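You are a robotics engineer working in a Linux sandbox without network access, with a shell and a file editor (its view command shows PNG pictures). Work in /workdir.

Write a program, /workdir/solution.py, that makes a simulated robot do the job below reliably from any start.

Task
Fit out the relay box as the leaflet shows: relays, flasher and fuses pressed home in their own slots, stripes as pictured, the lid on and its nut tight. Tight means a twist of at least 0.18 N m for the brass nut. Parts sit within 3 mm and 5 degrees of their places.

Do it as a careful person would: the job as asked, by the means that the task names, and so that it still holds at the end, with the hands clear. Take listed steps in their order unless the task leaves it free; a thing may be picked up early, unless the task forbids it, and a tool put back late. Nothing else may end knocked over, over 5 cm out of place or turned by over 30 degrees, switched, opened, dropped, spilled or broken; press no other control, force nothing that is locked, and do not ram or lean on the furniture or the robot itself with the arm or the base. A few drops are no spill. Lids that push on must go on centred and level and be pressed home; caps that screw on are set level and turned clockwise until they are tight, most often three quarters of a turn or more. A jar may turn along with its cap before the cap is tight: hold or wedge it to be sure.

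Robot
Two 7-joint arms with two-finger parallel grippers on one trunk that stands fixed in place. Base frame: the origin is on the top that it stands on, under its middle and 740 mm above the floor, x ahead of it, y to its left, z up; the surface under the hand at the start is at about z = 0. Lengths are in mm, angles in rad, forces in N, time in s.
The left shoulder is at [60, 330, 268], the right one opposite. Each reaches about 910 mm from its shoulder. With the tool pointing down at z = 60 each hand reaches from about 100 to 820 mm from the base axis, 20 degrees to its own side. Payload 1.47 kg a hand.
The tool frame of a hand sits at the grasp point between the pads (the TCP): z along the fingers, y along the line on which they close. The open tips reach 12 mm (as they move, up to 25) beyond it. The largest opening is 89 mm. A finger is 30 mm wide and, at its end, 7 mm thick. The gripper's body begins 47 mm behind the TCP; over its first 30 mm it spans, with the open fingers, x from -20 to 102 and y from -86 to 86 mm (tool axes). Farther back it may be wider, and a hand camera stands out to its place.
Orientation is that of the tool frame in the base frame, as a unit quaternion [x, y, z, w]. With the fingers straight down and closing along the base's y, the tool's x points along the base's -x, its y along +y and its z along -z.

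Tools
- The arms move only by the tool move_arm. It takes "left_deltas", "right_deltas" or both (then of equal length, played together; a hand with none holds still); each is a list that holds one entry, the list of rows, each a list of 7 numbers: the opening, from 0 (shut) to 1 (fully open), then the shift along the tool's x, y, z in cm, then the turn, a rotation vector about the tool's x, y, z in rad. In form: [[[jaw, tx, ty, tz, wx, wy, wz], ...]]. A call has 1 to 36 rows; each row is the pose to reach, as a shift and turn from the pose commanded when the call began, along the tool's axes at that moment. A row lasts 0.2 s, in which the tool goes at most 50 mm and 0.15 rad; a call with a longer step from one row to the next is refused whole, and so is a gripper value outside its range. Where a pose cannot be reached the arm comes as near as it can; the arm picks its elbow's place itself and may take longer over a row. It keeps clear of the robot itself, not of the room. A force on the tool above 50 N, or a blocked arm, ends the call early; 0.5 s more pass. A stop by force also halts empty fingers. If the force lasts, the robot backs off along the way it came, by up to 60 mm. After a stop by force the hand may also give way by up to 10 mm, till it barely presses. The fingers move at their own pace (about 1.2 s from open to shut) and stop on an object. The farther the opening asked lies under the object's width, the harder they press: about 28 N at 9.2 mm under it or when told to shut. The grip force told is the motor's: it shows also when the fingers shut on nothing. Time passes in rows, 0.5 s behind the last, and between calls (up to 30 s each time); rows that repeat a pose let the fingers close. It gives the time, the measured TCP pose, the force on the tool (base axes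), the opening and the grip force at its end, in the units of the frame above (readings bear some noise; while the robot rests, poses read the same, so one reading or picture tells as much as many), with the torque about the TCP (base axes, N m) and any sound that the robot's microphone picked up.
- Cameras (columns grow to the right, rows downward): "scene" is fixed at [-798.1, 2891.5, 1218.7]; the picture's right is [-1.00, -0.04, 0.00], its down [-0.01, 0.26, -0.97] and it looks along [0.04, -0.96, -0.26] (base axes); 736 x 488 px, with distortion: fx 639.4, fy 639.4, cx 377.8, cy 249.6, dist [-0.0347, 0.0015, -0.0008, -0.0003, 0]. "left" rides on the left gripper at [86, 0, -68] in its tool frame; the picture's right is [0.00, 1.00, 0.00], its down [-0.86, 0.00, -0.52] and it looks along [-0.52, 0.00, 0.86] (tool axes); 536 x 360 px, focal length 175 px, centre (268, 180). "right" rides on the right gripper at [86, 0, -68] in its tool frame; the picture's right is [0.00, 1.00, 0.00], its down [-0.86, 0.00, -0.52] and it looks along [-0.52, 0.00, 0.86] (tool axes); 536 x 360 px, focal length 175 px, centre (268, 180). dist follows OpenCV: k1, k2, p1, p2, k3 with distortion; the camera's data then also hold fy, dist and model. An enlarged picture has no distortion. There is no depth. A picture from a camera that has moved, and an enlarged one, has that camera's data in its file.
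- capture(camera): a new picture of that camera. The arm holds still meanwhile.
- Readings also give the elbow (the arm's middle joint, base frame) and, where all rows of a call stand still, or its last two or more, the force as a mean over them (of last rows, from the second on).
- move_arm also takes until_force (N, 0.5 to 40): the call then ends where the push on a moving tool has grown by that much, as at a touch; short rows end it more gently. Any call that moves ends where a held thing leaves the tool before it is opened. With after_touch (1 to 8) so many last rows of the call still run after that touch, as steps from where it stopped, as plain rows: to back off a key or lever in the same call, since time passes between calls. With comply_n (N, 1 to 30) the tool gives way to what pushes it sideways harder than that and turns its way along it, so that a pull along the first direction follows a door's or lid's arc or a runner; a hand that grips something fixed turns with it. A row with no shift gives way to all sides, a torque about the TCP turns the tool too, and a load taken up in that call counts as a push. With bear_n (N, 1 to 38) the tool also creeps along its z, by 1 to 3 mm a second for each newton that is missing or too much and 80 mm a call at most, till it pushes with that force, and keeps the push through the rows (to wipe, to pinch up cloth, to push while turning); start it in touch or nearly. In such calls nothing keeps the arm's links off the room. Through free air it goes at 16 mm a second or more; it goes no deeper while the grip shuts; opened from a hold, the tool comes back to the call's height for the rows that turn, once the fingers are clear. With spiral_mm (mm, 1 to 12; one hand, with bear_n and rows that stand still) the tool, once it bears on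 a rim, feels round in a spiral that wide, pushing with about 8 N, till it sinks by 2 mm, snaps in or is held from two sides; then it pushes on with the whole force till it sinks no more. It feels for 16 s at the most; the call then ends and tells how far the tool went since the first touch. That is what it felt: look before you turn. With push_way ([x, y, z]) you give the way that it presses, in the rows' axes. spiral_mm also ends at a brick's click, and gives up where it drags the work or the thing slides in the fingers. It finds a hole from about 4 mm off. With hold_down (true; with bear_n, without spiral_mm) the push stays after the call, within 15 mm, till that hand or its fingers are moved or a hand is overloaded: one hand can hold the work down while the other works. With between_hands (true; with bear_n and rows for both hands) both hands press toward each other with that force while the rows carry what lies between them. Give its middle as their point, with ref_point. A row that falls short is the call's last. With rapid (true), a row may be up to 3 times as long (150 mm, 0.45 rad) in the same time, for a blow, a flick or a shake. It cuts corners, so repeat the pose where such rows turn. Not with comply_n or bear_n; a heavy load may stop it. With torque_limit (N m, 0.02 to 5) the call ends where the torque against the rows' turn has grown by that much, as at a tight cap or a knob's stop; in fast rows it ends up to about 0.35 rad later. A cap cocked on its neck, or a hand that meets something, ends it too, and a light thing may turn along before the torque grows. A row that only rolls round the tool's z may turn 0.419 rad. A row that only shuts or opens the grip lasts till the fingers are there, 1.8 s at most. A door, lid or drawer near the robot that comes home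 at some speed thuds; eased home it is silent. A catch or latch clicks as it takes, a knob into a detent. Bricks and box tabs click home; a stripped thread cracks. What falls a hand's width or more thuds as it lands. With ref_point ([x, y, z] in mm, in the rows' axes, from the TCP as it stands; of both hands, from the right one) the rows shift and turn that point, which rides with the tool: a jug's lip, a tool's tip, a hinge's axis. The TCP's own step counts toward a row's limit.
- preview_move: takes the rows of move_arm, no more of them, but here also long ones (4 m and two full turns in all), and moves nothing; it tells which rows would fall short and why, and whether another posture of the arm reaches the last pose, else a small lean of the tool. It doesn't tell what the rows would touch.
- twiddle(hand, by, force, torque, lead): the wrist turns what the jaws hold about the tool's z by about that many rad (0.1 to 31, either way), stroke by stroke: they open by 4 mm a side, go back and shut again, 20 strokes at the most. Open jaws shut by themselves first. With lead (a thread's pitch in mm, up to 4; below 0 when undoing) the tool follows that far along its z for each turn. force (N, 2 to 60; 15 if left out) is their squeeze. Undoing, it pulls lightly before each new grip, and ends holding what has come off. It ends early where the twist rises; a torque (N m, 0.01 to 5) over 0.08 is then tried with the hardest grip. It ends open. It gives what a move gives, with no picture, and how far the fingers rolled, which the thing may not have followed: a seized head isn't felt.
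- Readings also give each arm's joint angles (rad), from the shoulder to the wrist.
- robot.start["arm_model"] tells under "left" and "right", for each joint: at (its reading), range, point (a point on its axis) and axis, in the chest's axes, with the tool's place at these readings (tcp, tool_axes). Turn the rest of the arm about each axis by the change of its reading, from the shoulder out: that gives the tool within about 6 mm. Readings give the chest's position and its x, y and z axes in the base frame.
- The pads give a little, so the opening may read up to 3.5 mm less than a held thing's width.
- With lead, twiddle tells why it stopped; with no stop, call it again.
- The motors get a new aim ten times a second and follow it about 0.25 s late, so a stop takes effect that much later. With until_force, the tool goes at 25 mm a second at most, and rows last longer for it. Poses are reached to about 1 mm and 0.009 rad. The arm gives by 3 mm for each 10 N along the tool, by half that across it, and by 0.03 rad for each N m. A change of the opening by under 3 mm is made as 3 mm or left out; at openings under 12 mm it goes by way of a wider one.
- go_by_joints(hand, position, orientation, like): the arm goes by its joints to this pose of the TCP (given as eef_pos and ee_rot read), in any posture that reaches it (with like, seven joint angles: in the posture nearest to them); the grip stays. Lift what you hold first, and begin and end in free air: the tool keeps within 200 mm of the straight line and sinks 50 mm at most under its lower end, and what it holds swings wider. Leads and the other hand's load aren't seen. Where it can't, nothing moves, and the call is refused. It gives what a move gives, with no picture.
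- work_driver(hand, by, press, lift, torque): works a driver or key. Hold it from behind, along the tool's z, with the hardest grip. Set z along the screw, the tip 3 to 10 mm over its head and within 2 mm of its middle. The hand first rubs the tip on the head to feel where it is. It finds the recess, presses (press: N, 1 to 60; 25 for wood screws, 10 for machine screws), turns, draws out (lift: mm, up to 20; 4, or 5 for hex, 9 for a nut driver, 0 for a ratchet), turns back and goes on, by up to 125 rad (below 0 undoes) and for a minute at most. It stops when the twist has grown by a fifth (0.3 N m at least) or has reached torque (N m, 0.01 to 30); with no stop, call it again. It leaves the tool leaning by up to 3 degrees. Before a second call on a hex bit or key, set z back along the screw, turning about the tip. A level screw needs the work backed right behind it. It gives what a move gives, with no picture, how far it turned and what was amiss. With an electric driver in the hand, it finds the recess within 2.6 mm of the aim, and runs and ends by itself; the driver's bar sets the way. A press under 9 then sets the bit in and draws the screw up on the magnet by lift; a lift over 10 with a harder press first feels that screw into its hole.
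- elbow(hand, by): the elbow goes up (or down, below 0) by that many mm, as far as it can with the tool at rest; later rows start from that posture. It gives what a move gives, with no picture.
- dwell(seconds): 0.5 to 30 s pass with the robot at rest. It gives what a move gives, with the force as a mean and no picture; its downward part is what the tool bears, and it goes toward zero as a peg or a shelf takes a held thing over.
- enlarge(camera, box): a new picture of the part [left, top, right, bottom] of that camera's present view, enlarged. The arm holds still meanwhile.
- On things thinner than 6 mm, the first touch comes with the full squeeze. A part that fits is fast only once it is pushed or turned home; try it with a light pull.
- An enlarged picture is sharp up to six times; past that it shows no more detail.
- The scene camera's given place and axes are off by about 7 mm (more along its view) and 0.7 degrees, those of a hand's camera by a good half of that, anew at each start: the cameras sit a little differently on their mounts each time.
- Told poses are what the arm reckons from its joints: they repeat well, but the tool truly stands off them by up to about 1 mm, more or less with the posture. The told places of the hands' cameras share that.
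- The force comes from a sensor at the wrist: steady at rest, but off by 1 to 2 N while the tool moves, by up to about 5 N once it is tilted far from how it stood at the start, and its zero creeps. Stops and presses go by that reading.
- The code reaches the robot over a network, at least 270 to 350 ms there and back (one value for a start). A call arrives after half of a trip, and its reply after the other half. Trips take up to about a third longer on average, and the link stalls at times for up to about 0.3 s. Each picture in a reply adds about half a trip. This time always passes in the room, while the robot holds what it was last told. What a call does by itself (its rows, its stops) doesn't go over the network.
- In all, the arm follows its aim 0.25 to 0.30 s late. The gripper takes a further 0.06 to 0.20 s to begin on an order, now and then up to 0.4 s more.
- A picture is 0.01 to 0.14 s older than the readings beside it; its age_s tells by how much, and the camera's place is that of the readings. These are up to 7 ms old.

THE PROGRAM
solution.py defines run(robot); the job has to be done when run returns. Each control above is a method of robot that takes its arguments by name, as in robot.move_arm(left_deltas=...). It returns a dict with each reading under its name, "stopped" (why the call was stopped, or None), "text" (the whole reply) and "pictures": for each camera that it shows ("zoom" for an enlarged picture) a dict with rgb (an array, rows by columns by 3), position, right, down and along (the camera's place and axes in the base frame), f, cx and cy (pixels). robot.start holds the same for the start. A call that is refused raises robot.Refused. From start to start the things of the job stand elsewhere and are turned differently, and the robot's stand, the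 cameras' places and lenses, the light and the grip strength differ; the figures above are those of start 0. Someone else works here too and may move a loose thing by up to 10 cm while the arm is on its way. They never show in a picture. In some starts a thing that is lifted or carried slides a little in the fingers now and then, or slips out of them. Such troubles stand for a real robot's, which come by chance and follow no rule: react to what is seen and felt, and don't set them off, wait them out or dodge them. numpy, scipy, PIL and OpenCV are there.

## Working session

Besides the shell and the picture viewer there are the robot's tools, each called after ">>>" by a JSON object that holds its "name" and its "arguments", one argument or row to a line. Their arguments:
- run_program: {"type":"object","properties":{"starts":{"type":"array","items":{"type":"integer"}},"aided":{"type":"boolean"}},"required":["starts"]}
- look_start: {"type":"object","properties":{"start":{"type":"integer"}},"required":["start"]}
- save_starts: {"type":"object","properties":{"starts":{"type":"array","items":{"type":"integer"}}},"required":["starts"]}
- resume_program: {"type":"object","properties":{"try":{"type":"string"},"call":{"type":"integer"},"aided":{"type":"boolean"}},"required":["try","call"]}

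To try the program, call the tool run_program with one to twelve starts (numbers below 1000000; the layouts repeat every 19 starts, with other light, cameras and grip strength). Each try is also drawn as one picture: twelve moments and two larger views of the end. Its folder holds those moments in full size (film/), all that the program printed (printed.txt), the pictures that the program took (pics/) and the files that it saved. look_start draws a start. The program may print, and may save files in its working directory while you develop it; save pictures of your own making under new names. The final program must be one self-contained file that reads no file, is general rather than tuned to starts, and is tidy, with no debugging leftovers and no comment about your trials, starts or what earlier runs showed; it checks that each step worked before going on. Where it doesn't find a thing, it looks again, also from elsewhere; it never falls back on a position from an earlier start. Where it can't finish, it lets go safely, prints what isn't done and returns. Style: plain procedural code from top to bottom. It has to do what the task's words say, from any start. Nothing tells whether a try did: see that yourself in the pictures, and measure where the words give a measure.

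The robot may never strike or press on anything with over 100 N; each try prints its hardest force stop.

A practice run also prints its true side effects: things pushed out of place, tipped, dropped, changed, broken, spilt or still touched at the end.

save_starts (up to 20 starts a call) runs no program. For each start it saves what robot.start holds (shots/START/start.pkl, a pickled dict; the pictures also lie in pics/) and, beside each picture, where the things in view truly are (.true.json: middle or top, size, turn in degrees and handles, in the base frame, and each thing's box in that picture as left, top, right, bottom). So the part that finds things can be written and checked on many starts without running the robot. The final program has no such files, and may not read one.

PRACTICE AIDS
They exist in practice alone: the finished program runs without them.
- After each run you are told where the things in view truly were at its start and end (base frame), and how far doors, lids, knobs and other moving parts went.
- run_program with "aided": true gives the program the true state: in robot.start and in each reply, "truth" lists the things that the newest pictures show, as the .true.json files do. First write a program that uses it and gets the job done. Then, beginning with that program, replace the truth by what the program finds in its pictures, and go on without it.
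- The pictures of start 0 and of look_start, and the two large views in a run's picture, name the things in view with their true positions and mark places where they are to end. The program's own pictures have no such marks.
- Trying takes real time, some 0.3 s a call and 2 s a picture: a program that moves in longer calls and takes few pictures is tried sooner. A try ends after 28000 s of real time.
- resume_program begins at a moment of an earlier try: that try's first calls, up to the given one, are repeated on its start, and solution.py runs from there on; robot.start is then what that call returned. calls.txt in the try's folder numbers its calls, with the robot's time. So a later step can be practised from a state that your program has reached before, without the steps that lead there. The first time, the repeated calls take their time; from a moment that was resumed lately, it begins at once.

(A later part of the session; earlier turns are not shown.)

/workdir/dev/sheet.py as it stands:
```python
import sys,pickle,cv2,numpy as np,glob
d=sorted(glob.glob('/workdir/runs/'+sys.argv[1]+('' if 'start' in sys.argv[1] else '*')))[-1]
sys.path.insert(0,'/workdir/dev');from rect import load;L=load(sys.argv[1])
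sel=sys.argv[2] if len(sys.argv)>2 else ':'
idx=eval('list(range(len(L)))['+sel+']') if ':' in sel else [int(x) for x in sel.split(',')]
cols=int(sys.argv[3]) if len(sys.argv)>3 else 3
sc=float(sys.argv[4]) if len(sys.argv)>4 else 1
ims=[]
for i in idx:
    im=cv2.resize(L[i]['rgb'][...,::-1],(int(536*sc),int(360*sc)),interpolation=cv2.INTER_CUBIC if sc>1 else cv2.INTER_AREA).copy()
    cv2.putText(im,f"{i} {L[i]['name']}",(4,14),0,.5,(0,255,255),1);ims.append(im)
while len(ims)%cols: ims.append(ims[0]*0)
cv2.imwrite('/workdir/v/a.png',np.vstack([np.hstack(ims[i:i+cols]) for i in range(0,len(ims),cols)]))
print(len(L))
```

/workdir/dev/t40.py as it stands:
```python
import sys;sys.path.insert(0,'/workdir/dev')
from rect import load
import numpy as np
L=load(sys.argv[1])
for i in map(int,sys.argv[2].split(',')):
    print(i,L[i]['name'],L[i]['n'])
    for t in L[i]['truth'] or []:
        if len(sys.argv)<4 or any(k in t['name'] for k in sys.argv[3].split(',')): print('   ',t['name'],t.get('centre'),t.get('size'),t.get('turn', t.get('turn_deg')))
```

```bash
cd /workdir && python3 dev/sheet.py 029_start51 99,100,102,103,104,105,106,107,109 3 0.9; python3 dev/t40.py 029_start51 99,105 fuse; cat dev/p3_fit.py | sed -n 1,175p
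```

```text
174
99 close_views 488
    blade fuse [326.0, 22.0, 63.0] [9.0, 29.0, 34.0] None
    blade fuse [325.0, -7.0, 63.0] [9.0, 29.0, 34.0] None
    blade fuse [249.0, -54.0, 17.0] [9.0, 29.0, 34.0] None
    blade fuse [267.0, 326.0, 14.0] [9.0, 29.0, 34.0] None
    blade fuse [326.0, -36.0, 63.0] [9.0, 29.0, 34.0] None
    blade fuse [315.0, 311.0, 17.0] [9.0, 29.0, 34.0] None
105 close_views 537
    blade fuse [326.0, 22.0, 63.0] [9.0, 29.0, 34.0] None
    blade fuse [326.0, -7.0, 63.0] [9.0, 29.0, 34.0] None
    blade fuse [249.0, -54.0, 17.0] [9.0, 29.0, 34.0] None
    blade fuse [430.0, 231.0, 29.0] [9.0, 29.0, 34.0] None
    blade fuse [326.0, -36.0, 63.0] [9.0, 29.0, 34.0] None
    blade fuse [211.0, 7.0, 17.0] [9.0, 29.0, 34.0] None

# ---------------------------------------------------------------- fitting shapes to pictures

def make_view(picture, hand):
    axes = np.array([picture["right"], picture["down"], picture["along"]]).T
    rgb = np.ascontiguousarray(picture["rgb"])
    tone = cv2.GaussianBlur(255 * (rgb.astype("f4") / 255) ** 0.7, (0, 0), 0.8)
    return {"hand": hand, "rgb": rgb, "tone": tone, "f": picture["f"], "hide": [], "cache": {},
            "centre": np.array([picture["cx"], picture["cy"]]) - 0.5,
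            "told": pose(Rotation.from_matrix(axes).as_matrix(), picture["position"])}


def camera(view):
    return view["told"] @ S["mount_error"][view["hand"]]


def project(view, M, points):
    """Pixels of points whose frame has the pose M in the camera's."""
    c = apply(M, points)
    return c[..., :2] / np.maximum(c[..., 2:], 1) * view["f"] + view["centre"]


def sample(image, pixels):
    flat = pixels.astype("f4").reshape(len(pixels), -1, 2)
    values = cv2.remap(image, flat, None, cv2.INTER_LINEAR, borderMode=cv2.BORDER_REPLICATE)
    return values.reshape(pixels.shape[:-1] + image.shape[2:])


def in_picture(view, pixels, border=3):
    return ((pixels > border) & (pixels < np.array(view["rgb"].shape[1::-1]) - border)).all(-1)


def stacked(blocks):
    return np.array([B for B, _ in blocks]), np.array([half for _, half in blocks])


def hidden(points, eye, blocks, grow=0.0):
    """Which points have one of the blocks between them and the eye."""
    if not blocks:
        return np.zeros(len(points), bool)
    B, half = stacked(blocks)
    start, half = (points - B[:, None, :3, 3]) @ B[:, :3, :3], half[:, None] + grow
    way = (eye - points) @ B[:, :3, :3] + 1e-9
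    a, b = (-half - start) / way, (half - start) / way
    return (np.minimum(a, b).max(2).clip(0) < np.maximum(a, b).min(2).clip(max=1)).any(0)


def outline(view, shape, T):
    """The shape's edge samples that the view shows: points, pixels, normals, signs, weights."""
    M = inv(camera(view)) @ T
    eye, rows = inv(M)[:3, 3], shape["edges"]
    ray = unit(eye - rows[:, :3])
    first, second = (rows[:, 6:9] * ray).sum(1), (rows[:, 9:12] * ray).sum(1)
    crease = (first > 0) & (second > 0) & (np.abs(first - second) > 1e-6)
    keep = (np.maximum(first, second) > 0) & ~(crease & (rows[:, 16] > 0))
    keep &= np.abs((rows[:, 3:6] * ray).sum(1)) < 0.93
    rows, crease, ray = rows[keep], crease[keep], ray[keep]
    outward, grazed = unit(rows[:, 6:9] + rows[:, 9:12]), unit(np.cross(rows[:, 3:6], ray))
    grazed *= np.sign((grazed * outward).sum(1, keepdims=True))
    points = rows[:, :3] + rows[:, 17:] * np.where(crease[:, None], outward, grazed)
    pixels = project(view, M, points)
    keep = in_picture(view, pixels) & ~hidden(points, eye, shape["solid"], -0.8)
    keep &= ~hidden(apply(T, points), apply(T, eye), view["hide"], -0.8)
    rows, crease, points, pixels = rows[keep], crease[keep], points[keep], pixels[keep]
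    normals = unit(project(view, M, points + 0.1 * rows[:, 3:6]) - pixels)[:, ::-1] * (1, -1)
    bright = project(view, M, points + 0.1 * rows[:, 12:15]) - pixels
    signs = np.sign((bright * normals).sum(1).round(9))
    return points, pixels, normals, signs, rows[:, 15] * np.where(crease, 0.4, 1)


def edge_offsets(view, pixels, normals, signs, reach):
    """How far along each normal the picture's edge lies (pixels), and how clear it is (0..1)."""
    steps = np.arange(-np.ceil(reach) - 1, np.ceil(reach) + 1.1, 0.5)
    across = pixels[:, None] + steps[:, None] * normals[:, None]
    along = (normals[:, ::-1] * (1, -1))[:, None]
    profile = sum(sample(view["tone"], across + k * along) for k in (-3, -1.5, 0, 1.5, 3)) / 5
    slope, steps = profile[:, 3:] - profile[:, :-3], steps[1:-2] + 0.25
    strength = norm(slope, axis=2) * (signs[:, None] * slope.sum(2) >= 0)
    left, mid, right = strength[:, :-2], strength[:, 1:-1], strength[:, 2:]
    peak = (mid >= left) & (mid > right)
    merit = peak * np.sqrt(mid) * np.exp(-0.7 * (steps[1:-1] / reach) ** 2)
    at = np.arange(len(pixels)), merit.argmax(1)
    bend = np.minimum(left[at] - 2 * mid[at] + right[at], -1e-6)
    offsets = steps[1:-1][at[1]] + 0.25 * np.clip((left[at] - right[at]) / bend, -1, 1)
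    return offsets, peak[at] * np.clip((mid[at] - 3) / 9, 0, 1)


def matches(view, shape, T, reach):
    """Edge samples, with the pixels where the picture has them; reach is in mm."""
    points, pixels, normals, signs, weight = outline(view, shape, T)
    scale = view["f"] / max(20, (inv(camera(view)) @ T)[2, 3])
    if not len(points):
        return points, pixels, normals, weight, weight, scale
    offsets, clear = edge_offsets(view, pixels, normals, signs, max(1.5, reach * scale))
    return points, pixels + offsets[:, None] * normals, normals, weight, clear, scale


def refine(views, shape, T, spread, axes=None, least=15, reaches=(2.5, 2, 1.5, 1, 0.7, 0.5, 0.5)):
    """Fits the pose; spread tells how far it may be off (mm and degrees), in the frame axes.

    Gives the pose and the share of its edges that the pictures bear out, counting at least
    so many edge samples.
    """
    prior, D = T, inv(shift(*T[:3, 3]) if axes is None else axes) @ T
    Q = np.kron(np.eye(2), D[:3, :3])
    Q[:3, 3:] = np.cross(D[:3, 3], D[:3, :3].T).T
    stiffness = Q.T / (np.array(spread) * np.r_[1, 1, 1, np.radians([1, 1, 1])]) ** 2 @ Q
    for reach in reaches:
        found = [(view, matches(view, shape, T, reach)) for view in views]
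        for _ in range(2):
            off = inv(prior) @ T
            H, g = stiffness, -stiffness @ np.r_[off[:3, 3], rotvec(off)]
            borne = total = 1e-9
            for view, (points, pixels, normals, weight, clear, scale) in found:
                M = inv(camera(view)) @ T
                c = apply(M, points)
                miss = ((pixels - project(view, M, points)) * normals).sum(1) / scale
                pull = np.c_[normals, -(normals * c[:, :2]).sum(1) / c[:, 2]]
                pull = (pull * (view["f"] / scale / c[:, 2:])) @ M[:3, :3]
                J = np.c_[pull, np.cross(points, pull)]
                w = weight * clear / (1 + (miss / max(0.4 * reach, 0.5 / scale)) ** 2) / 0.3
                H, g = H + (J.T * w) @ J, g + (J.T * w) @ miss
                borne += (weight * clear * np.exp(-(miss / max(0.5, 1.2 / scale)) ** 2)).sum()
                total += weight.sum()
            T = T @ small(np.linalg.solve(H, g))
    return T, borne / max(total, least)


def edge_maps(view, slack):
    """For eight directions, how clear an edge there is within slack pixels of each pixel."""
    slack = int(np.clip(round(slack), 1, 12))
    cache = view["cache"]
    if slack not in cache:
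        tone = cv2.GaussianBlur(view["tone"], (0, 0), 0.5 + 0.15 * slack)
        gx, gy = (cv2.Sobel(tone, cv2.CV_32F, 1 - k, k) / 8 for k in (0, 1))
        xx, xy, yy = (gx * gx).sum(2), (gx * gy).sum(2), (gy * gy).sum(2)
        angle, size = 0.5 * np.arctan2(2 * xy, xx - yy), np.sqrt(xx + yy)
        size = np.clip((size - 1.5) / 4, 0, 1) * (size > 0.8 * cv2.dilate(size, np.ones((5, 5))))
        disc = cv2.getStructuringElement(cv2.MORPH_ELLIPSE, (2 * slack + 1,) * 2)
        maps = [cv2.dilate((size * np.cos(angle - k * np.pi / 8) ** 16).astype("f4"), disc)
                for k in range(8)]
        cache[slack] = np.uint8([255 * cv2.GaussianBlur(m, (0, 0), 0.6 * slack) for m in maps])
    return cache[slack]


def sweep(views, shape, T, offsets, slack):
    """How well the shape's edges are borne out when it is shifted by each of the offsets."""
    borne, total = np.zeros(len(offsets)), 0
    for view in views:
        points, _, normals, _, weight = outline(view, shape, T)
        M = inv(camera(view))
        maps = edge_maps(view, slack * view["f"] / max(20, (M @ T)[2, 3]))
        pixels = project(view, M, apply(T, points) + offsets[:, None])
        u, v = np.rint(pixels).astype(int).transpose(2, 0, 1)
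        way = np.rint(np.arctan2(normals[:, 1], normals[:, 0]) * 8 / np.pi).astype(int) % 8
        found = maps[way, v.clip(0, maps.shape[1] - 1), u.clip(0, maps.shape[2] - 1)]
        borne += (found * in_picture(view, pixels, 0)) @ weight / 255
        total += weight.sum()
    return borne / max(total, 15)


def slid(views, shape, T, offsets, slack=1.2):
    """The best of the shifted poses, after its score."""
    scores = sweep(views, shape, T, offsets, slack)
    return scores.max(), shift(*offsets[scores.argmax()]) @ T


def best(guesses, count):
    return [T for _, T in sorted(guesses, key=lambda guess: -guess[0])[:count]]


def plan_view(view, T, xs, ys):
    """The picture laid onto the x-y plane of T (rows along x), and where it has pixels."""
    points = np.c_[grid(xs, ys), np.zeros(len(xs) * len(ys))].reshape(len(xs), len(ys), 3)
    pixels = project(view, inv(camera(view)) @ T, points)
```

View /workdir/v/a.png

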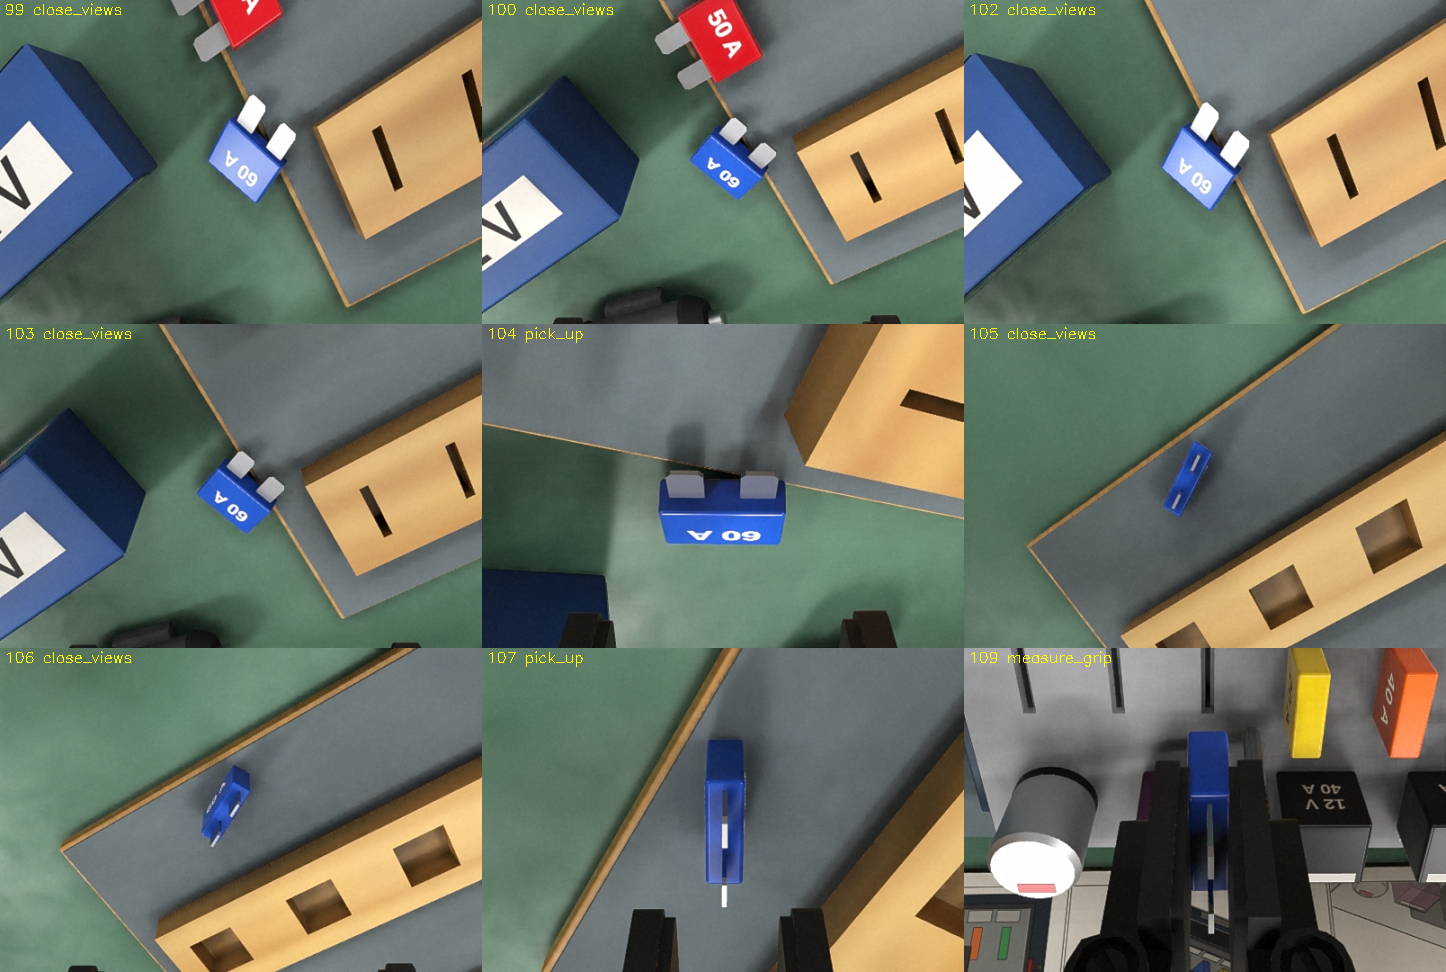

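```bash
cd /workdir
grep -n '\*' runs/029_start49/notes.txt | sed -e 's/  */ /g' | cut -c1-150 | sed -n '26,60p'
```

```text
283:[407 #197] *inserted snaps 3
294:[420 #207] *top 0.7 snaps 3
295:[420 #207] *STEP fitting the flasher
310:[431 #214] *examine flasher [312. 163. 46.] -> flasher [312. 163. 46.] z[-0. -0. 1.] m0.86 11.4s
318:[458 #222] *picked flasher l fit cost 0.1 w30 gap4.5 [311.9 162.8 74.5] l0 c135
349:[486 #244] *inserted snaps 4
361:[501 #255] *top 0.3 snaps 4
362:[501 #255] *STEP fitting the green fuse
375:[514 #262] *examine green fuse [380. 195. 16.] -> green fuse [379. 196. 16.] z[-0.72 -0.7 -0. ] m0.91 6.5s
384:[540 #271] *picked green fuse l lay cost 3.6 w29 gap4.5 [379.4 195.7 38.2] l0 c-136
400:[568 #286] *examine green fuse [178. 15. 17.] -> green fuse [178. 15. 16.] z[-0.87 0.5 -0. ] m0.87 3.4s
409:[590 #295] *picked green fuse l pass cost 2.5 w29 gap4.5 [193.4 6. 37.6] l0 c-30
425:[610 #310] *TROUBLE in hand_over the right hand missed the green fuse
446:[645 #328] *examine green fuse [196. -14. 17.] -> green fuse [195. -14. 16.] z[ 0.87 0.5 -0. ] m0.88 8.0s
455:[672 #337] *picked green fuse l pass cost 2.5 w29 gap4.5 [179.7 -23.3 37.4] l0 c30
471:[695 #352] *TROUBLE in hand_over the right hand missed the green fuse
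493:[730 #371] *examine green fuse [148. 45. 18.] -> green fuse [148. 45. 16.] z[-0.86 0.5 -0. ] m0.73 7.4s
502:[756 #380] *picked green fuse l pass cost 2.8 w29 gap4.5 [163.5 35.6 37.5] l0 c149
518:[776 #395] *TROUBLE in hand_over the right hand missed the green fuse
539:[812 #413] *examine green fuse [156. 51. 17.] -> green fuse [156. 50. 16.] z[0.01 1. 0. ] m0.83 7.0s
548:[836 #422] *picked green fuse l pass cost 2.9 w29 gap4.5 [156.1 31.5 37.5] l0 c89
564:[858 #437] *TROUBLE in hand_over the right hand missed the green fuse
586:[898 #456] *examine green fuse [196. -14. 17.] -> green fuse [195. -14. 16.] z[0.87 0.49 0. ] m0.83 8.2s
595:[925 #465] *picked green fuse l pass cost 2.5 w29 gap4.5 [179.5 -23.2 37.6] l0 c30
611:[949 #480] *TROUBLE in hand_over the right hand missed the green fuse
634:[981 #497] *examine green fuse [236. 130. 17.] -> green fuse [237. 130. 16.] z[-1. -0. -0.] m0.91 9.9s
643:[1009 #506] *picked green fuse l pass cost 2.3 w29 gap4.5 [254.6 129.8 37.5] l0 c180
658:[1028 #520] *TROUBLE in hand_over the right hand missed the green fuse
683:[1062 #538] *examine green fuse [378. 130. 18.] -> green fuse [378. 130. 16.] z[ 1. 0. -0.] m0.91 10.5s
692:[1093 #547] *picked green fuse l pass cost 2.6 w29 gap4.5 [359.6 130. 37.6] l0 c0
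708:[1118 #562] *TROUBLE in hand_over the right hand missed the green fuse
732:[1150 #579] *examine green fuse [357. 219. 18.] -> green fuse [356. 219. 16.] z[-1. -0. 0.] m0.89 11.9s
741:[1179 #588] *picked green fuse l pass cost 2.3 w29 gap4.5 [374.3 219.5 37.7] l0 c-180
757:[1199 #603] *TROUBLE in hand_over the right hand missed the green fuse
777:[1230 #621] *examine green fuse [157. 30. 17.] -> green fuse [157. 31. 16.] z[ 0. -1. -0.] m0.84 6.0s
```

```bash
cd /workdir && awk -F'[#\\]]' '($2>=296 && $2<=311) || ($2>=346 && $2<=353)' runs/029_start49/notes.txt | sed -e 's/  */ /g' | cut -c1-260; grep -n 'hand_over' runs/029_start49/notes.txt | grep pic | sed -e 's/  */ /g' | head -4
```

```text
[596 #297] mv21 l [212.2 -25.4 158.5] l41 c74 F [-0.8, -0.2, 0.3] w 29.2 g 27.3 q 1.1 -0.4 0.1 2.8 1.4 0.3 -1.9 
[597 #298] mv2 l [215.3 -29.9 159.8] l46 c90 F [-0.8, -0.2, 0.3] w 29.2 g 28.3 q 1.1 -0.4 0.1 2.8 1.7 0.3 -2.0 
[597 #299] pic 63 l measure_grip
[597 #299] deck l [ 0.7 -0.9 -0. ] [-0.2 -0.2 -0. ] 0.93
[597 #300] pic 64 l measure_grip
[597 #301] pic 65 r measure_grip
[597 #301] deck r [ 0.3 -0.7 -1.5] [-0.1 -0. -0.1] 0.78
[597 #301] grip err [-0.2 -0.1 -0.6] mid [-0.46 0.38 0.21] rot [-0.13 0.37 0.11] score [0.82 0.83 0.83 0.83]
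[604 #304] mv10 r [ 212.2 -134.6 236.3] l44 c180 F [0.3, -1.1, 1.2] w 24.0 g 0.0 q -0.0 -1.3 0.2 3.0 0.9 1.5 -0.1 
[605 #305] mv2 r [212.7 -99.6 200.5] l44 c180 F [0.3, -1.1, 1.2] w 24.0 g 0.1 q 0.1 -1.3 0.4 3.1 1.2 1.3 -0.1 
[605 #306] pic 66 r hand_over
[607 #307] mv17 r [212.6 -98.8 200.7] l44 c180 F [0.3, -1.0, 1.1] w 24.0 g 0.1 q 0.1 -1.3 0.4 3.1 1.2 1.3 -0.1 {'until_force': 6} right hand out of reach, approached as far as the arm can: row 2 (row 2: the arm would meet the robot's body; short by 6.0 mm and 
[608 #308] mv1 r [212.7 -99.6 201.6] l44 c180 F [0.3, -1.1, 1.2] w 24.0 g 0.3 q 0.1 -1.3 0.4 3.1 1.2 1.3 -0.1 
[609 #309] mv1 r [212.7 -99.6 201.5] l44 c180 F [0.4, -1.1, 1.1] w 24.0 g 0.2 q 0.1 -1.3 0.4 3.1 1.2 1.3 -0.1 
[610 #310] mv2 r [ 212.6 -159.4 261.6] l45 c180 F [0.2, -0.9, 0.9] w 24.0 g 0.1 q -0.0 -1.3 0.0 3.0 0.8 1.5 -0.1 
[610 #310] *TROUBLE in hand_over the right hand missed the green fuse
[612 #311] mv4 l [215.4 -29.2 195. ] l46 c90 F [-0.8, -0.7, 0.9] w 29.2 g 27.1 q 1.1 -0.5 0.1 2.8 1.4 0.3 -1.6 
[687 #346] mv10 r [ 214.9 -135.4 234.8] l45 c-180 F [0.6, -1.1, 1.0] w 24.0 g 0.0 q 0.1 -1.3 0.1 3.0 0.9 1.4 -0.1 
[689 #347] mv2 r [214.7 -99.8 199.8] l45 c-180 F [0.3, -1.2, 1.2] w 24.0 g 0.0 q 0.2 -1.2 0.3 3.1 1.1 1.2 -0.1 
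[689 #348] pic 73 r hand_over
[692 #349] mv18 r [214.3 -89. 189.9] l45 c-179 F [0.2, -1.2, 1.2] w 24.0 g 0.0 q 0.3 -1.1 0.3 3.1 1.2 1.1 -0.1 {'until_force': 6} right hand out of reach, approached as far as the arm can: row 7 (row 7: the arm would meet the robot's body; short by 4.0 mm and 
[693 #350] mv1 r [214.5 -90. 190. ] l45 c-179 F [0.3, -1.0, 1.0] w 24.0 g 0.0 q 0.3 -1.1 0.3 3.1 1.2 1.1 -0.1 
[694 #351] mv1 r [214.5 -89.9 189.9] l45 c-179 F [0.2, -0.9, 0.9] w 24.0 g 0.1 q 0.3 -1.1 0.3 3.1 1.2 1.1 -0.1 
[695 #352] mv2 r [ 217.2 -150.3 250.2] l45 c-179 F [0.4, -0.8, 1.3] w 24.0 g 0.0 q 0.1 -1.3 -0.0 3.0 0.8 1.4 -0.1 
[695 #352] *TROUBLE in hand_over the right hand missed the green fuse
[697 #353] mv4 l [214.5 -29.5 194.1] l45 c-90 F [-0.5, -0.5, 0.3] w 29.2 g 28.2 q 0.9 -0.5 0.2 2.8 1.4 0.4 1.5 
420:[605 #306] pic 66 r hand_over
466:[689 #348] pic 73 r hand_over
513:[770 #391] pic 80 r hand_over
559:[851 #433] pic 87 r hand_over
```

```bash
cd /workdir && grep -h 'out of reach' runs/029_start49/notes.txt | sed -e 's/  */ /g' -e 's/.*until_force.: 6}//' | cut -c1-420 | head -3; for r in 029_start43 029_start41 029_start47 029_start52 022_start30; do echo $r; grep -B8 -A2 'pic .* hand_over' runs/$r/notes.txt | grep ' mv' | sed -e 's/  */ /g' -e 's/ F \[[^]]*\]//' | cut -c1-130 | head -6; done; grep -c 'out of reach' runs/02[2-9]*/notes.txt | grep -v ':0'
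```

```text
 right hand out of reach, approached as far as the arm can: row 2 (row 2: the arm would meet the robot's body; short by 6.0 mm and 0.0 rad)
 right hand out of reach, approached as far as the arm can: row 7 (row 7: the arm would meet the robot's body; short by 4.0 mm and 0.0 rad)
 right hand out of reach, approached as far as the arm can: row 5 (row 5: the arm would meet the robot's body; short by 4.0 mm and 0.0 rad)
029_start43
[576 #307] mv11 r [214.2 -84.4 235.6] l44 c-180 w 23.6 g 0.2 q 0.2 -1.2 0.3 3.0 1.1 1.2 0.0 
[578 #308] mv2 r [214.6 -49.5 200.5] l44 c-180 w 23.6 g 0.1 q 0.3 -1.0 0.5 3.0 1.3 1.0 -0.1 
[582 #310] mv17 r [215.6 -24.9 175.9] l45 c180 w 23.6 g 0.0 q 0.3 -0.9 0.6 3.0 1.5 0.9 -0.2 {'until_force': 6}
[584 #311] mv1 r [215.7 -25.1 175.7] l44 c180 w 9.2 g 27.6 q 0.3 -0.9 0.6 3.0 1.5 0.9 -0.2 
[733 #398] mv11 l [216. 86.8 232.4] l45 c180 w 24.0 g 0.1 q 0.1 -1.2 0.4 3.0 1.2 1.3 -0.0 
[734 #399] mv2 l [216.3 51.8 196.6] l45 c-180 w 24.0 g 0.1 q 0.2 -1.1 0.6 3.0 1.4 1.1 -0.1 
029_start41
[588 #307] mv12 r [236.7 -36.5 231. ] l46 c-180 w 24.4 g 0.0 q 0.5 -0.9 0.3 2.9 1.2 0.9 -0.0 
[590 #308] mv2 r [237.2 -0.4 196.3] l46 c180 w 24.0 g 0.0 q 0.6 -0.6 0.4 2.9 1.4 0.7 -0.2 
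[594 #310] mv17 r [238.9 24.2 174. ] l47 c180 w 24.4 g 0.1 q 0.6 -0.5 0.5 2.8 1.6 0.6 -0.3 {'until_force': 6}
[596 #311] mv1 r [238.9 24.1 174. ] l47 c180 w 9.2 g 28.3 q 0.6 -0.5 0.5 2.8 1.6 0.6 -0.3 
[699 #377] mv12 r [236. -32.6 233.1] l43 c-180 w 24.0 g 0.1 q 0.5 -0.9 0.3 2.9 1.1 0.8 0.1 
[700 #378] mv1 r [236. -33.8 237.1] l44 c-180 w 24.0 g 0.0 q 0.5 -0.9 0.3 2.9 1.1 0.8 0.1 {'until_force': 8}
029_start47
[542 #290] mv11 r [214.3 -87.7 238.1] l45 c180 w 24.0 g 0.1 q 0.2 -1.2 0.3 3.0 1.1 1.3 0.0 
[543 #291] mv2 r [214.5 -51.3 202.5] l45 c180 w 24.0 g 0.2 q 0.2 -1.1 0.5 3.0 1.4 1.1 -0.1 
[548 #293] mv17 r [215.4 -27.2 178.4] l45 c180 w 24.0 g 0.0 q 0.3 -0.9 0.7 3.0 1.5 1.0 -0.2 {'until_force': 6}
[549 #294] mv1 r [215.4 -27.5 178.1] l45 c180 w 8.8 g 27.6 q 0.3 -0.9 0.7 3.0 1.5 1.0 -0.2 
[692 #381] mv11 r [213.8 -84.6 231. ] l44 c180 w 24.0 g 0.1 q -0.0 -1.3 0.5 3.0 1.2 1.4 -0.1 
[693 #382] mv1 r [215.2 -85.1 236.8] l45 c179 w 24.0 g 0.2 q -0.0 -1.3 0.4 3.0 1.2 1.4 -0.1 {'until_force': 8}
029_start52
[589 #311] mv10 r [ 234.9 -132.8 235.8] l44 c-180 w 23.5 g 0.1 q 0.0 -1.2 0.2 3.0 1.0 1.4 -0.2 
[590 #312] mv2 r [234.7 -98. 199.6] l44 c-180 w 23.5 g 0.1 q 0.1 -1.1 0.4 3.0 1.2 1.2 -0.2 
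[595 #314] mv17 r [235.8 -73. 174.2] l45 c-180 w 23.5 g 0.0 q 0.2 -0.9 0.5 3.0 1.4 1.1 -0.3 {'until_force': 6}
[596 #315] mv1 r [235.8 -73.2 174.8] l45 c-179 w 9.2 g 27.6 q 0.2 -0.9 0.5 3.0 1.4 1.1 -0.3 
[691 #379] mv10 r [ 238.4 -133.8 238. ] l44 c180 w 24.0 g 0.2 q -0.2 -1.2 0.3 3.0 1.0 1.5 -0.2 
[693 #380] mv2 r [238.4 -99.3 202. ] l45 c180 w 24.0 g 0.1 q -0.1 -1.1 0.5 3.0 1.2 1.3 -0.2 
022_start30
[582 #329] mv9 r [ 263.8 -137.6 297.5] l44 c180 w 23.8 g 0.1 q 0.1 -1.0 0.0 2.8 0.8 1.4 -0.1 
[583 #330] mv2 r [ 263.8 -102.6 262. ] l44 c180 w 23.8 g 0.0 q 0.1 -1.0 0.2 2.9 1.0 1.2 -0.1 
[587 #332] mv15 r [265.8 -73.6 237.2] l45 c-179 w 23.8 g 0.1 q 0.2 -0.9 0.3 2.9 1.1 1.1 -0.1 {'until_force': 6}
[589 #333] mv1 r [265.8 -74.1 236.7] l45 c-179 w 9.2 g 27.7 q 0.2 -0.9 0.3 2.9 1.1 1.1 -0.1 
[758 #431] mv12 r [ 244. -129. 239.1] l44 c-160 w 24.1 g 0.1 q 0.1 -0.8 0.1 2.8 0.8 1.4 -0.4 
[759 #432] mv2 r [232.8 -96.8 202.8] l44 c-160 w 24.1 g 0.1 q 0.2 -0.7 0.2 2.9 1.0 1.2 -0.5 
runs/022_start30/notes.txt:1
runs/026_start41/notes.txt:55
runs/026_start47/notes.txt:47
runs/028_start41/notes.txt:1
runs/029_start41/notes.txt:1
runs/029_start49/notes.txt:10
```

```bash
cd /workdir && cat dev/ed.py dev/build.sh dev/mkresume.py dev/x8.py; sed -n 175,223p dev/p3_fit.py; mkdir -p dev/old && cp dev/p[0-9]_*.py dev/old/
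```

```text
def sub(f,a,b,n=1):
    s=open('/workdir/dev/'+f).read(); assert s.count(a)==n,(f,a,s.count(a))
    open('/workdir/dev/'+f,'w').write(s.replace(a,b))
def between(f,a,b,new):
    s=open('/workdir/dev/'+f).read(); i=s.index(a); j=s.index(b,i) if b else len(s)
    open('/workdir/dev/'+f,'w').write(s[:i]+new+s[j:])
#!/bin/bash
cd /workdir/dev; if [ "$1" = final ]; then cat p[1-8]_*.py > ../solution.py; else cat p[1-8]_*.py debug.py $1 > ../solution.py; fi; python3 -c "import sys;sys.path.insert(0,'/workdir');import solution" && wc -l ../solution.py
"""mkresume.py RUN PIC -> dev/x_state.py : replaces begin() by a restore of the logged state"""
import sys,pickle,base64,zlib
sys.path.insert(0,'/workdir/dev')
from rect import load
p=load(sys.argv[1])[int(sys.argv[2])]
st=pickle.loads(p['state']); st.pop('reading')
st['arms']=pickle.load(open('/workdir/shots/0/start.pkl','rb'))['arm_model']
open('/workdir/dev/x_state.py','w').write('''
import base64, zlib
def begin(robot):
    S.update(pickle.loads(zlib.decompress(base64.b64decode(%r))))
    S.update(robot=robot, reading=robot.start, lens={}, used=[], searches=0, snaps=0)
    for p in S['loose'] + S['fitted'] + S['hints'] + [h for h in S['held'].values() if h]:
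        p['shape'] = KINDS[p['kind']][0]; p['views'] = []
    for hand in HANDS:
        lens = make_view(call('capture', camera=hand)["pictures"][hand], hand)
        S["lens"][hand] = dict(lens, mount=inv(tcp(hand)) @ lens["told"])
        S["aim"][hand], S["opening"][hand] = tcp(hand), 0 if S['held'][hand] else jaw_gap(hand)
''' % base64.b64encode(zlib.compress(pickle.dumps(st))))

def _run(robot):
    begin(robot)
    held = S['held']['right']; S['held']['right'] = None; S['opening']['right'] = jaw_gap('right')
    T = tcp('left') @ inv(hold_at(NUT, 0, 12.5, 26.6))
    S['held']['left'] = dict(held, grip=inv(T) @ tcp('left'), width=26.6); S['opening']['left'] = 0
    try:
        try:
            park('right'); note('*parked')
        except Trouble as e:
            print(e)
        recover()
        persist("nut", fit_nut, "nut", NUT_SEAT)
        persist("clear", clear_hands)
    except Trouble as e:
        print(e)
    pixels = project(view, inv(camera(view)) @ T, points)
    return sample(view["rgb"], pixels), in_picture(view, pixels, 1)


def match_deck(view, T, reach, step):
    """The deck's best match within reach of T, at T's heading and height."""
    rows, columns = 2 * int(53 / step) + 1, 2 * int(91 / step) + 1
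    drawing = cv2.resize(DECK["drawing"], (columns, rows), interpolation=cv2.INTER_AREA)
    n = int(reach / step)
    xs, ys = ((np.arange(size + 2 * n) - size // 2 - n) * step for size in (rows, columns))
    rgb, valid = plan_view(view, T, xs, ys)
    grey = rgb.astype("f4").mean(2)
    detail = (grey - cv2.GaussianBlur(grey, (0, 0), 6 / step)) * valid + 1e-3 * grey
    drawing = cv2.GaussianBlur(drawing - cv2.GaussianBlur(drawing, (0, 0), 6 / step), (0, 0), 0.7)
    _, score, _, (j, i) = cv2.minMaxLoc(cv2.matchTemplate(detail, drawing, cv2.TM_CCOEFF_NORMED))
    return T @ shift((i - n) * step, (j - n) * step), score


def calibrate(hand, views, box):
    """Finds how the hand's camera sits on its mount, and the box, from views of the deck."""
    found, whites = [], []
    for view in views:
        T = max((match_deck(view, shift(z=z) @ box, 20, 1.0) for z in span(12, 2)),
                key=lambda match: match[1])[0]
        T, score = refine([view], DECK, T, (9, 9, 9, 1, 1, 1),
                          reaches=(1.5, 1.2, 1, 0.8, 0.5, 0.5))
        if score > 0.5:
            found.append((view, matches(view, DECK, T, 0.5)))
            rgb, valid = plan_view(view, T, span(50, 2), span(90, 2))
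            whites.append(np.median(rgb[valid], axis=0))
    if len(found) < 3:
        raise Trouble("the box's deck is not plain in the %s camera" % hand)
    S["white"][hand] = np.median(whites, axis=0)
    sigma = np.r_[5, 5, 5, [0.01] * 3, 20, 20, 0.2, 0.1,
                  np.tile([0.4, 0.4, 0.4, 0.001, 0.001, 0.001], len(found))]

    def residuals(x):
        T = box @ small([*x[6:9], 0, 0, x[9]])
        out = [x / sigma]
        for k, (view, (points, pixels, normals, weight, clear, _)) in enumerate(found):
            M = inv(view["told"] @ small(x[10 + 6 * k:16 + 6 * k]) @ small(x[:6])) @ T
            miss = ((project(view, M, points) - pixels) * normals).sum(1)
            out.append(weight * clear * miss)
        return np.concatenate(out)

    x = least_squares(residuals, np.zeros(len(sigma)), x_scale=sigma).x
    S["mount_error"][hand] = small(x[:6])
    return box @ small([*x[6:9], 0, 0, x[9]])
```

```bash
cd /workdir && cat > dev/t41.py <<'E'
import re,glob,numpy as np
out=[]
for f in sorted(glob.glob('/workdir/runs/02[2-9]_*/notes.txt')):
    L=open(f).read().split('\n'); step=''
    for i,l in enumerate(L):
        if '*STEP' in l: step=l.split('the ')[-1]
        if re.search(r"mv16 .*'until_force': 5",l):
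            P=[];F=[]
            for m in L[i:]:
                g=re.search(r'mv(\d+) \w \[([^]]*)\].* F \[([^]]*)\] w ([\d.]+)',m)
                if not g or (P and g[1]!='1'): break
                P.append(np.array(g[2].split(),float));F.append(np.array(g[3].split(','),float));w=float(g[4])
                if len(P)>1 and F[-1][2]<2: break
            P=np.array(P);F=np.array(F)
            out.append((np.linalg.norm(P[:,:2]-P[0,:2],axis=1).max(),np.linalg.norm(F[:,:2],axis=1).max(),F[:,2].max(),len(P),w,step,f.split('/')[-2],l.split(']')[0]))
out.sort(key=lambda o:-o[0])
print(len(out), np.percentile([o[0] for o in out],[50,90,95,99]).round(1))
for o in out[:22]: print('%.1f %.1f %.0f %d w%.0f'%o[:5],*o[5:])
E
python3 dev/t41.py
```

```text
954 [0.5 1.1 1.3 1.7]
21.4 18.9 31 12 w0 blue fuse 029_start51 [1054 #581
3.3 11.2 45 11 w0 blue fuse 029_start51 [1074 #597
2.9 9.0 47 13 w0 blue fuse 029_start51 [1094 #613
2.1 3.3 13 4 w0 [971 #520] *STEP yellow fuse [-22.   14.5   0. ] 022_start24 [1114 #600
1.9 3.8 13 6 w0 black relay 024_start46 [201 #102
1.8 5.8 25 9 w29 flasher 023_start38 [400 #233
1.8 5.9 24 6 w9 [539 #313] *STEP orange fuse [-22.   43.5   0. ] 022_start28 [663 #382
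1.8 4.1 13 6 w0 blue fuse 023_start48 [1063 #585
1.8 5.6 31 11 w28 black relay 029_start52 [231 #90
1.7 5.0 27 11 w30 flasher 024_start42 [408 #238
1.7 4.7 14 6 w0 purple relay 029_start51 [417 #205
1.6 3.7 12 6 w0 [196 #104] *STEP black relay [29. 23.  0.] 022_start30 [267 #148
1.6 3.2 9 8 w40 [1073 #665] *STEP lid [ 0.  0. 43.] 022_start33 [1127 #691
1.6 6.3 28 10 w30 flasher 023_start36 [408 #221
1.6 7.2 31 10 w9 blue fuse 029_start51 [1037 #566
1.6 2.6 15 6 w0 green fuse 026_start53 [579 #331
1.6 4.2 13 5 w0 [363 #201] *STEP flasher [ 29. -69.   0.] 022_start28 [436 #244
1.6 4.1 22 10 w40 [1151 #713] *STEP lid [ 0.  0. 43.] 022_start22 [1215 #742
1.6 6.0 29 16 w30 flasher 026_start47 [408 #231
1.6 8.3 32 8 w9 yellow fuse 023_start38 [779 #480
1.5 3.0 13 7 w0 yellow fuse 023_start48 [899 #495
1.5 6.3 31 16 w30 [344 #203] *STEP flasher [ 29. -69.   0.] 022_start30 [400 #235
```

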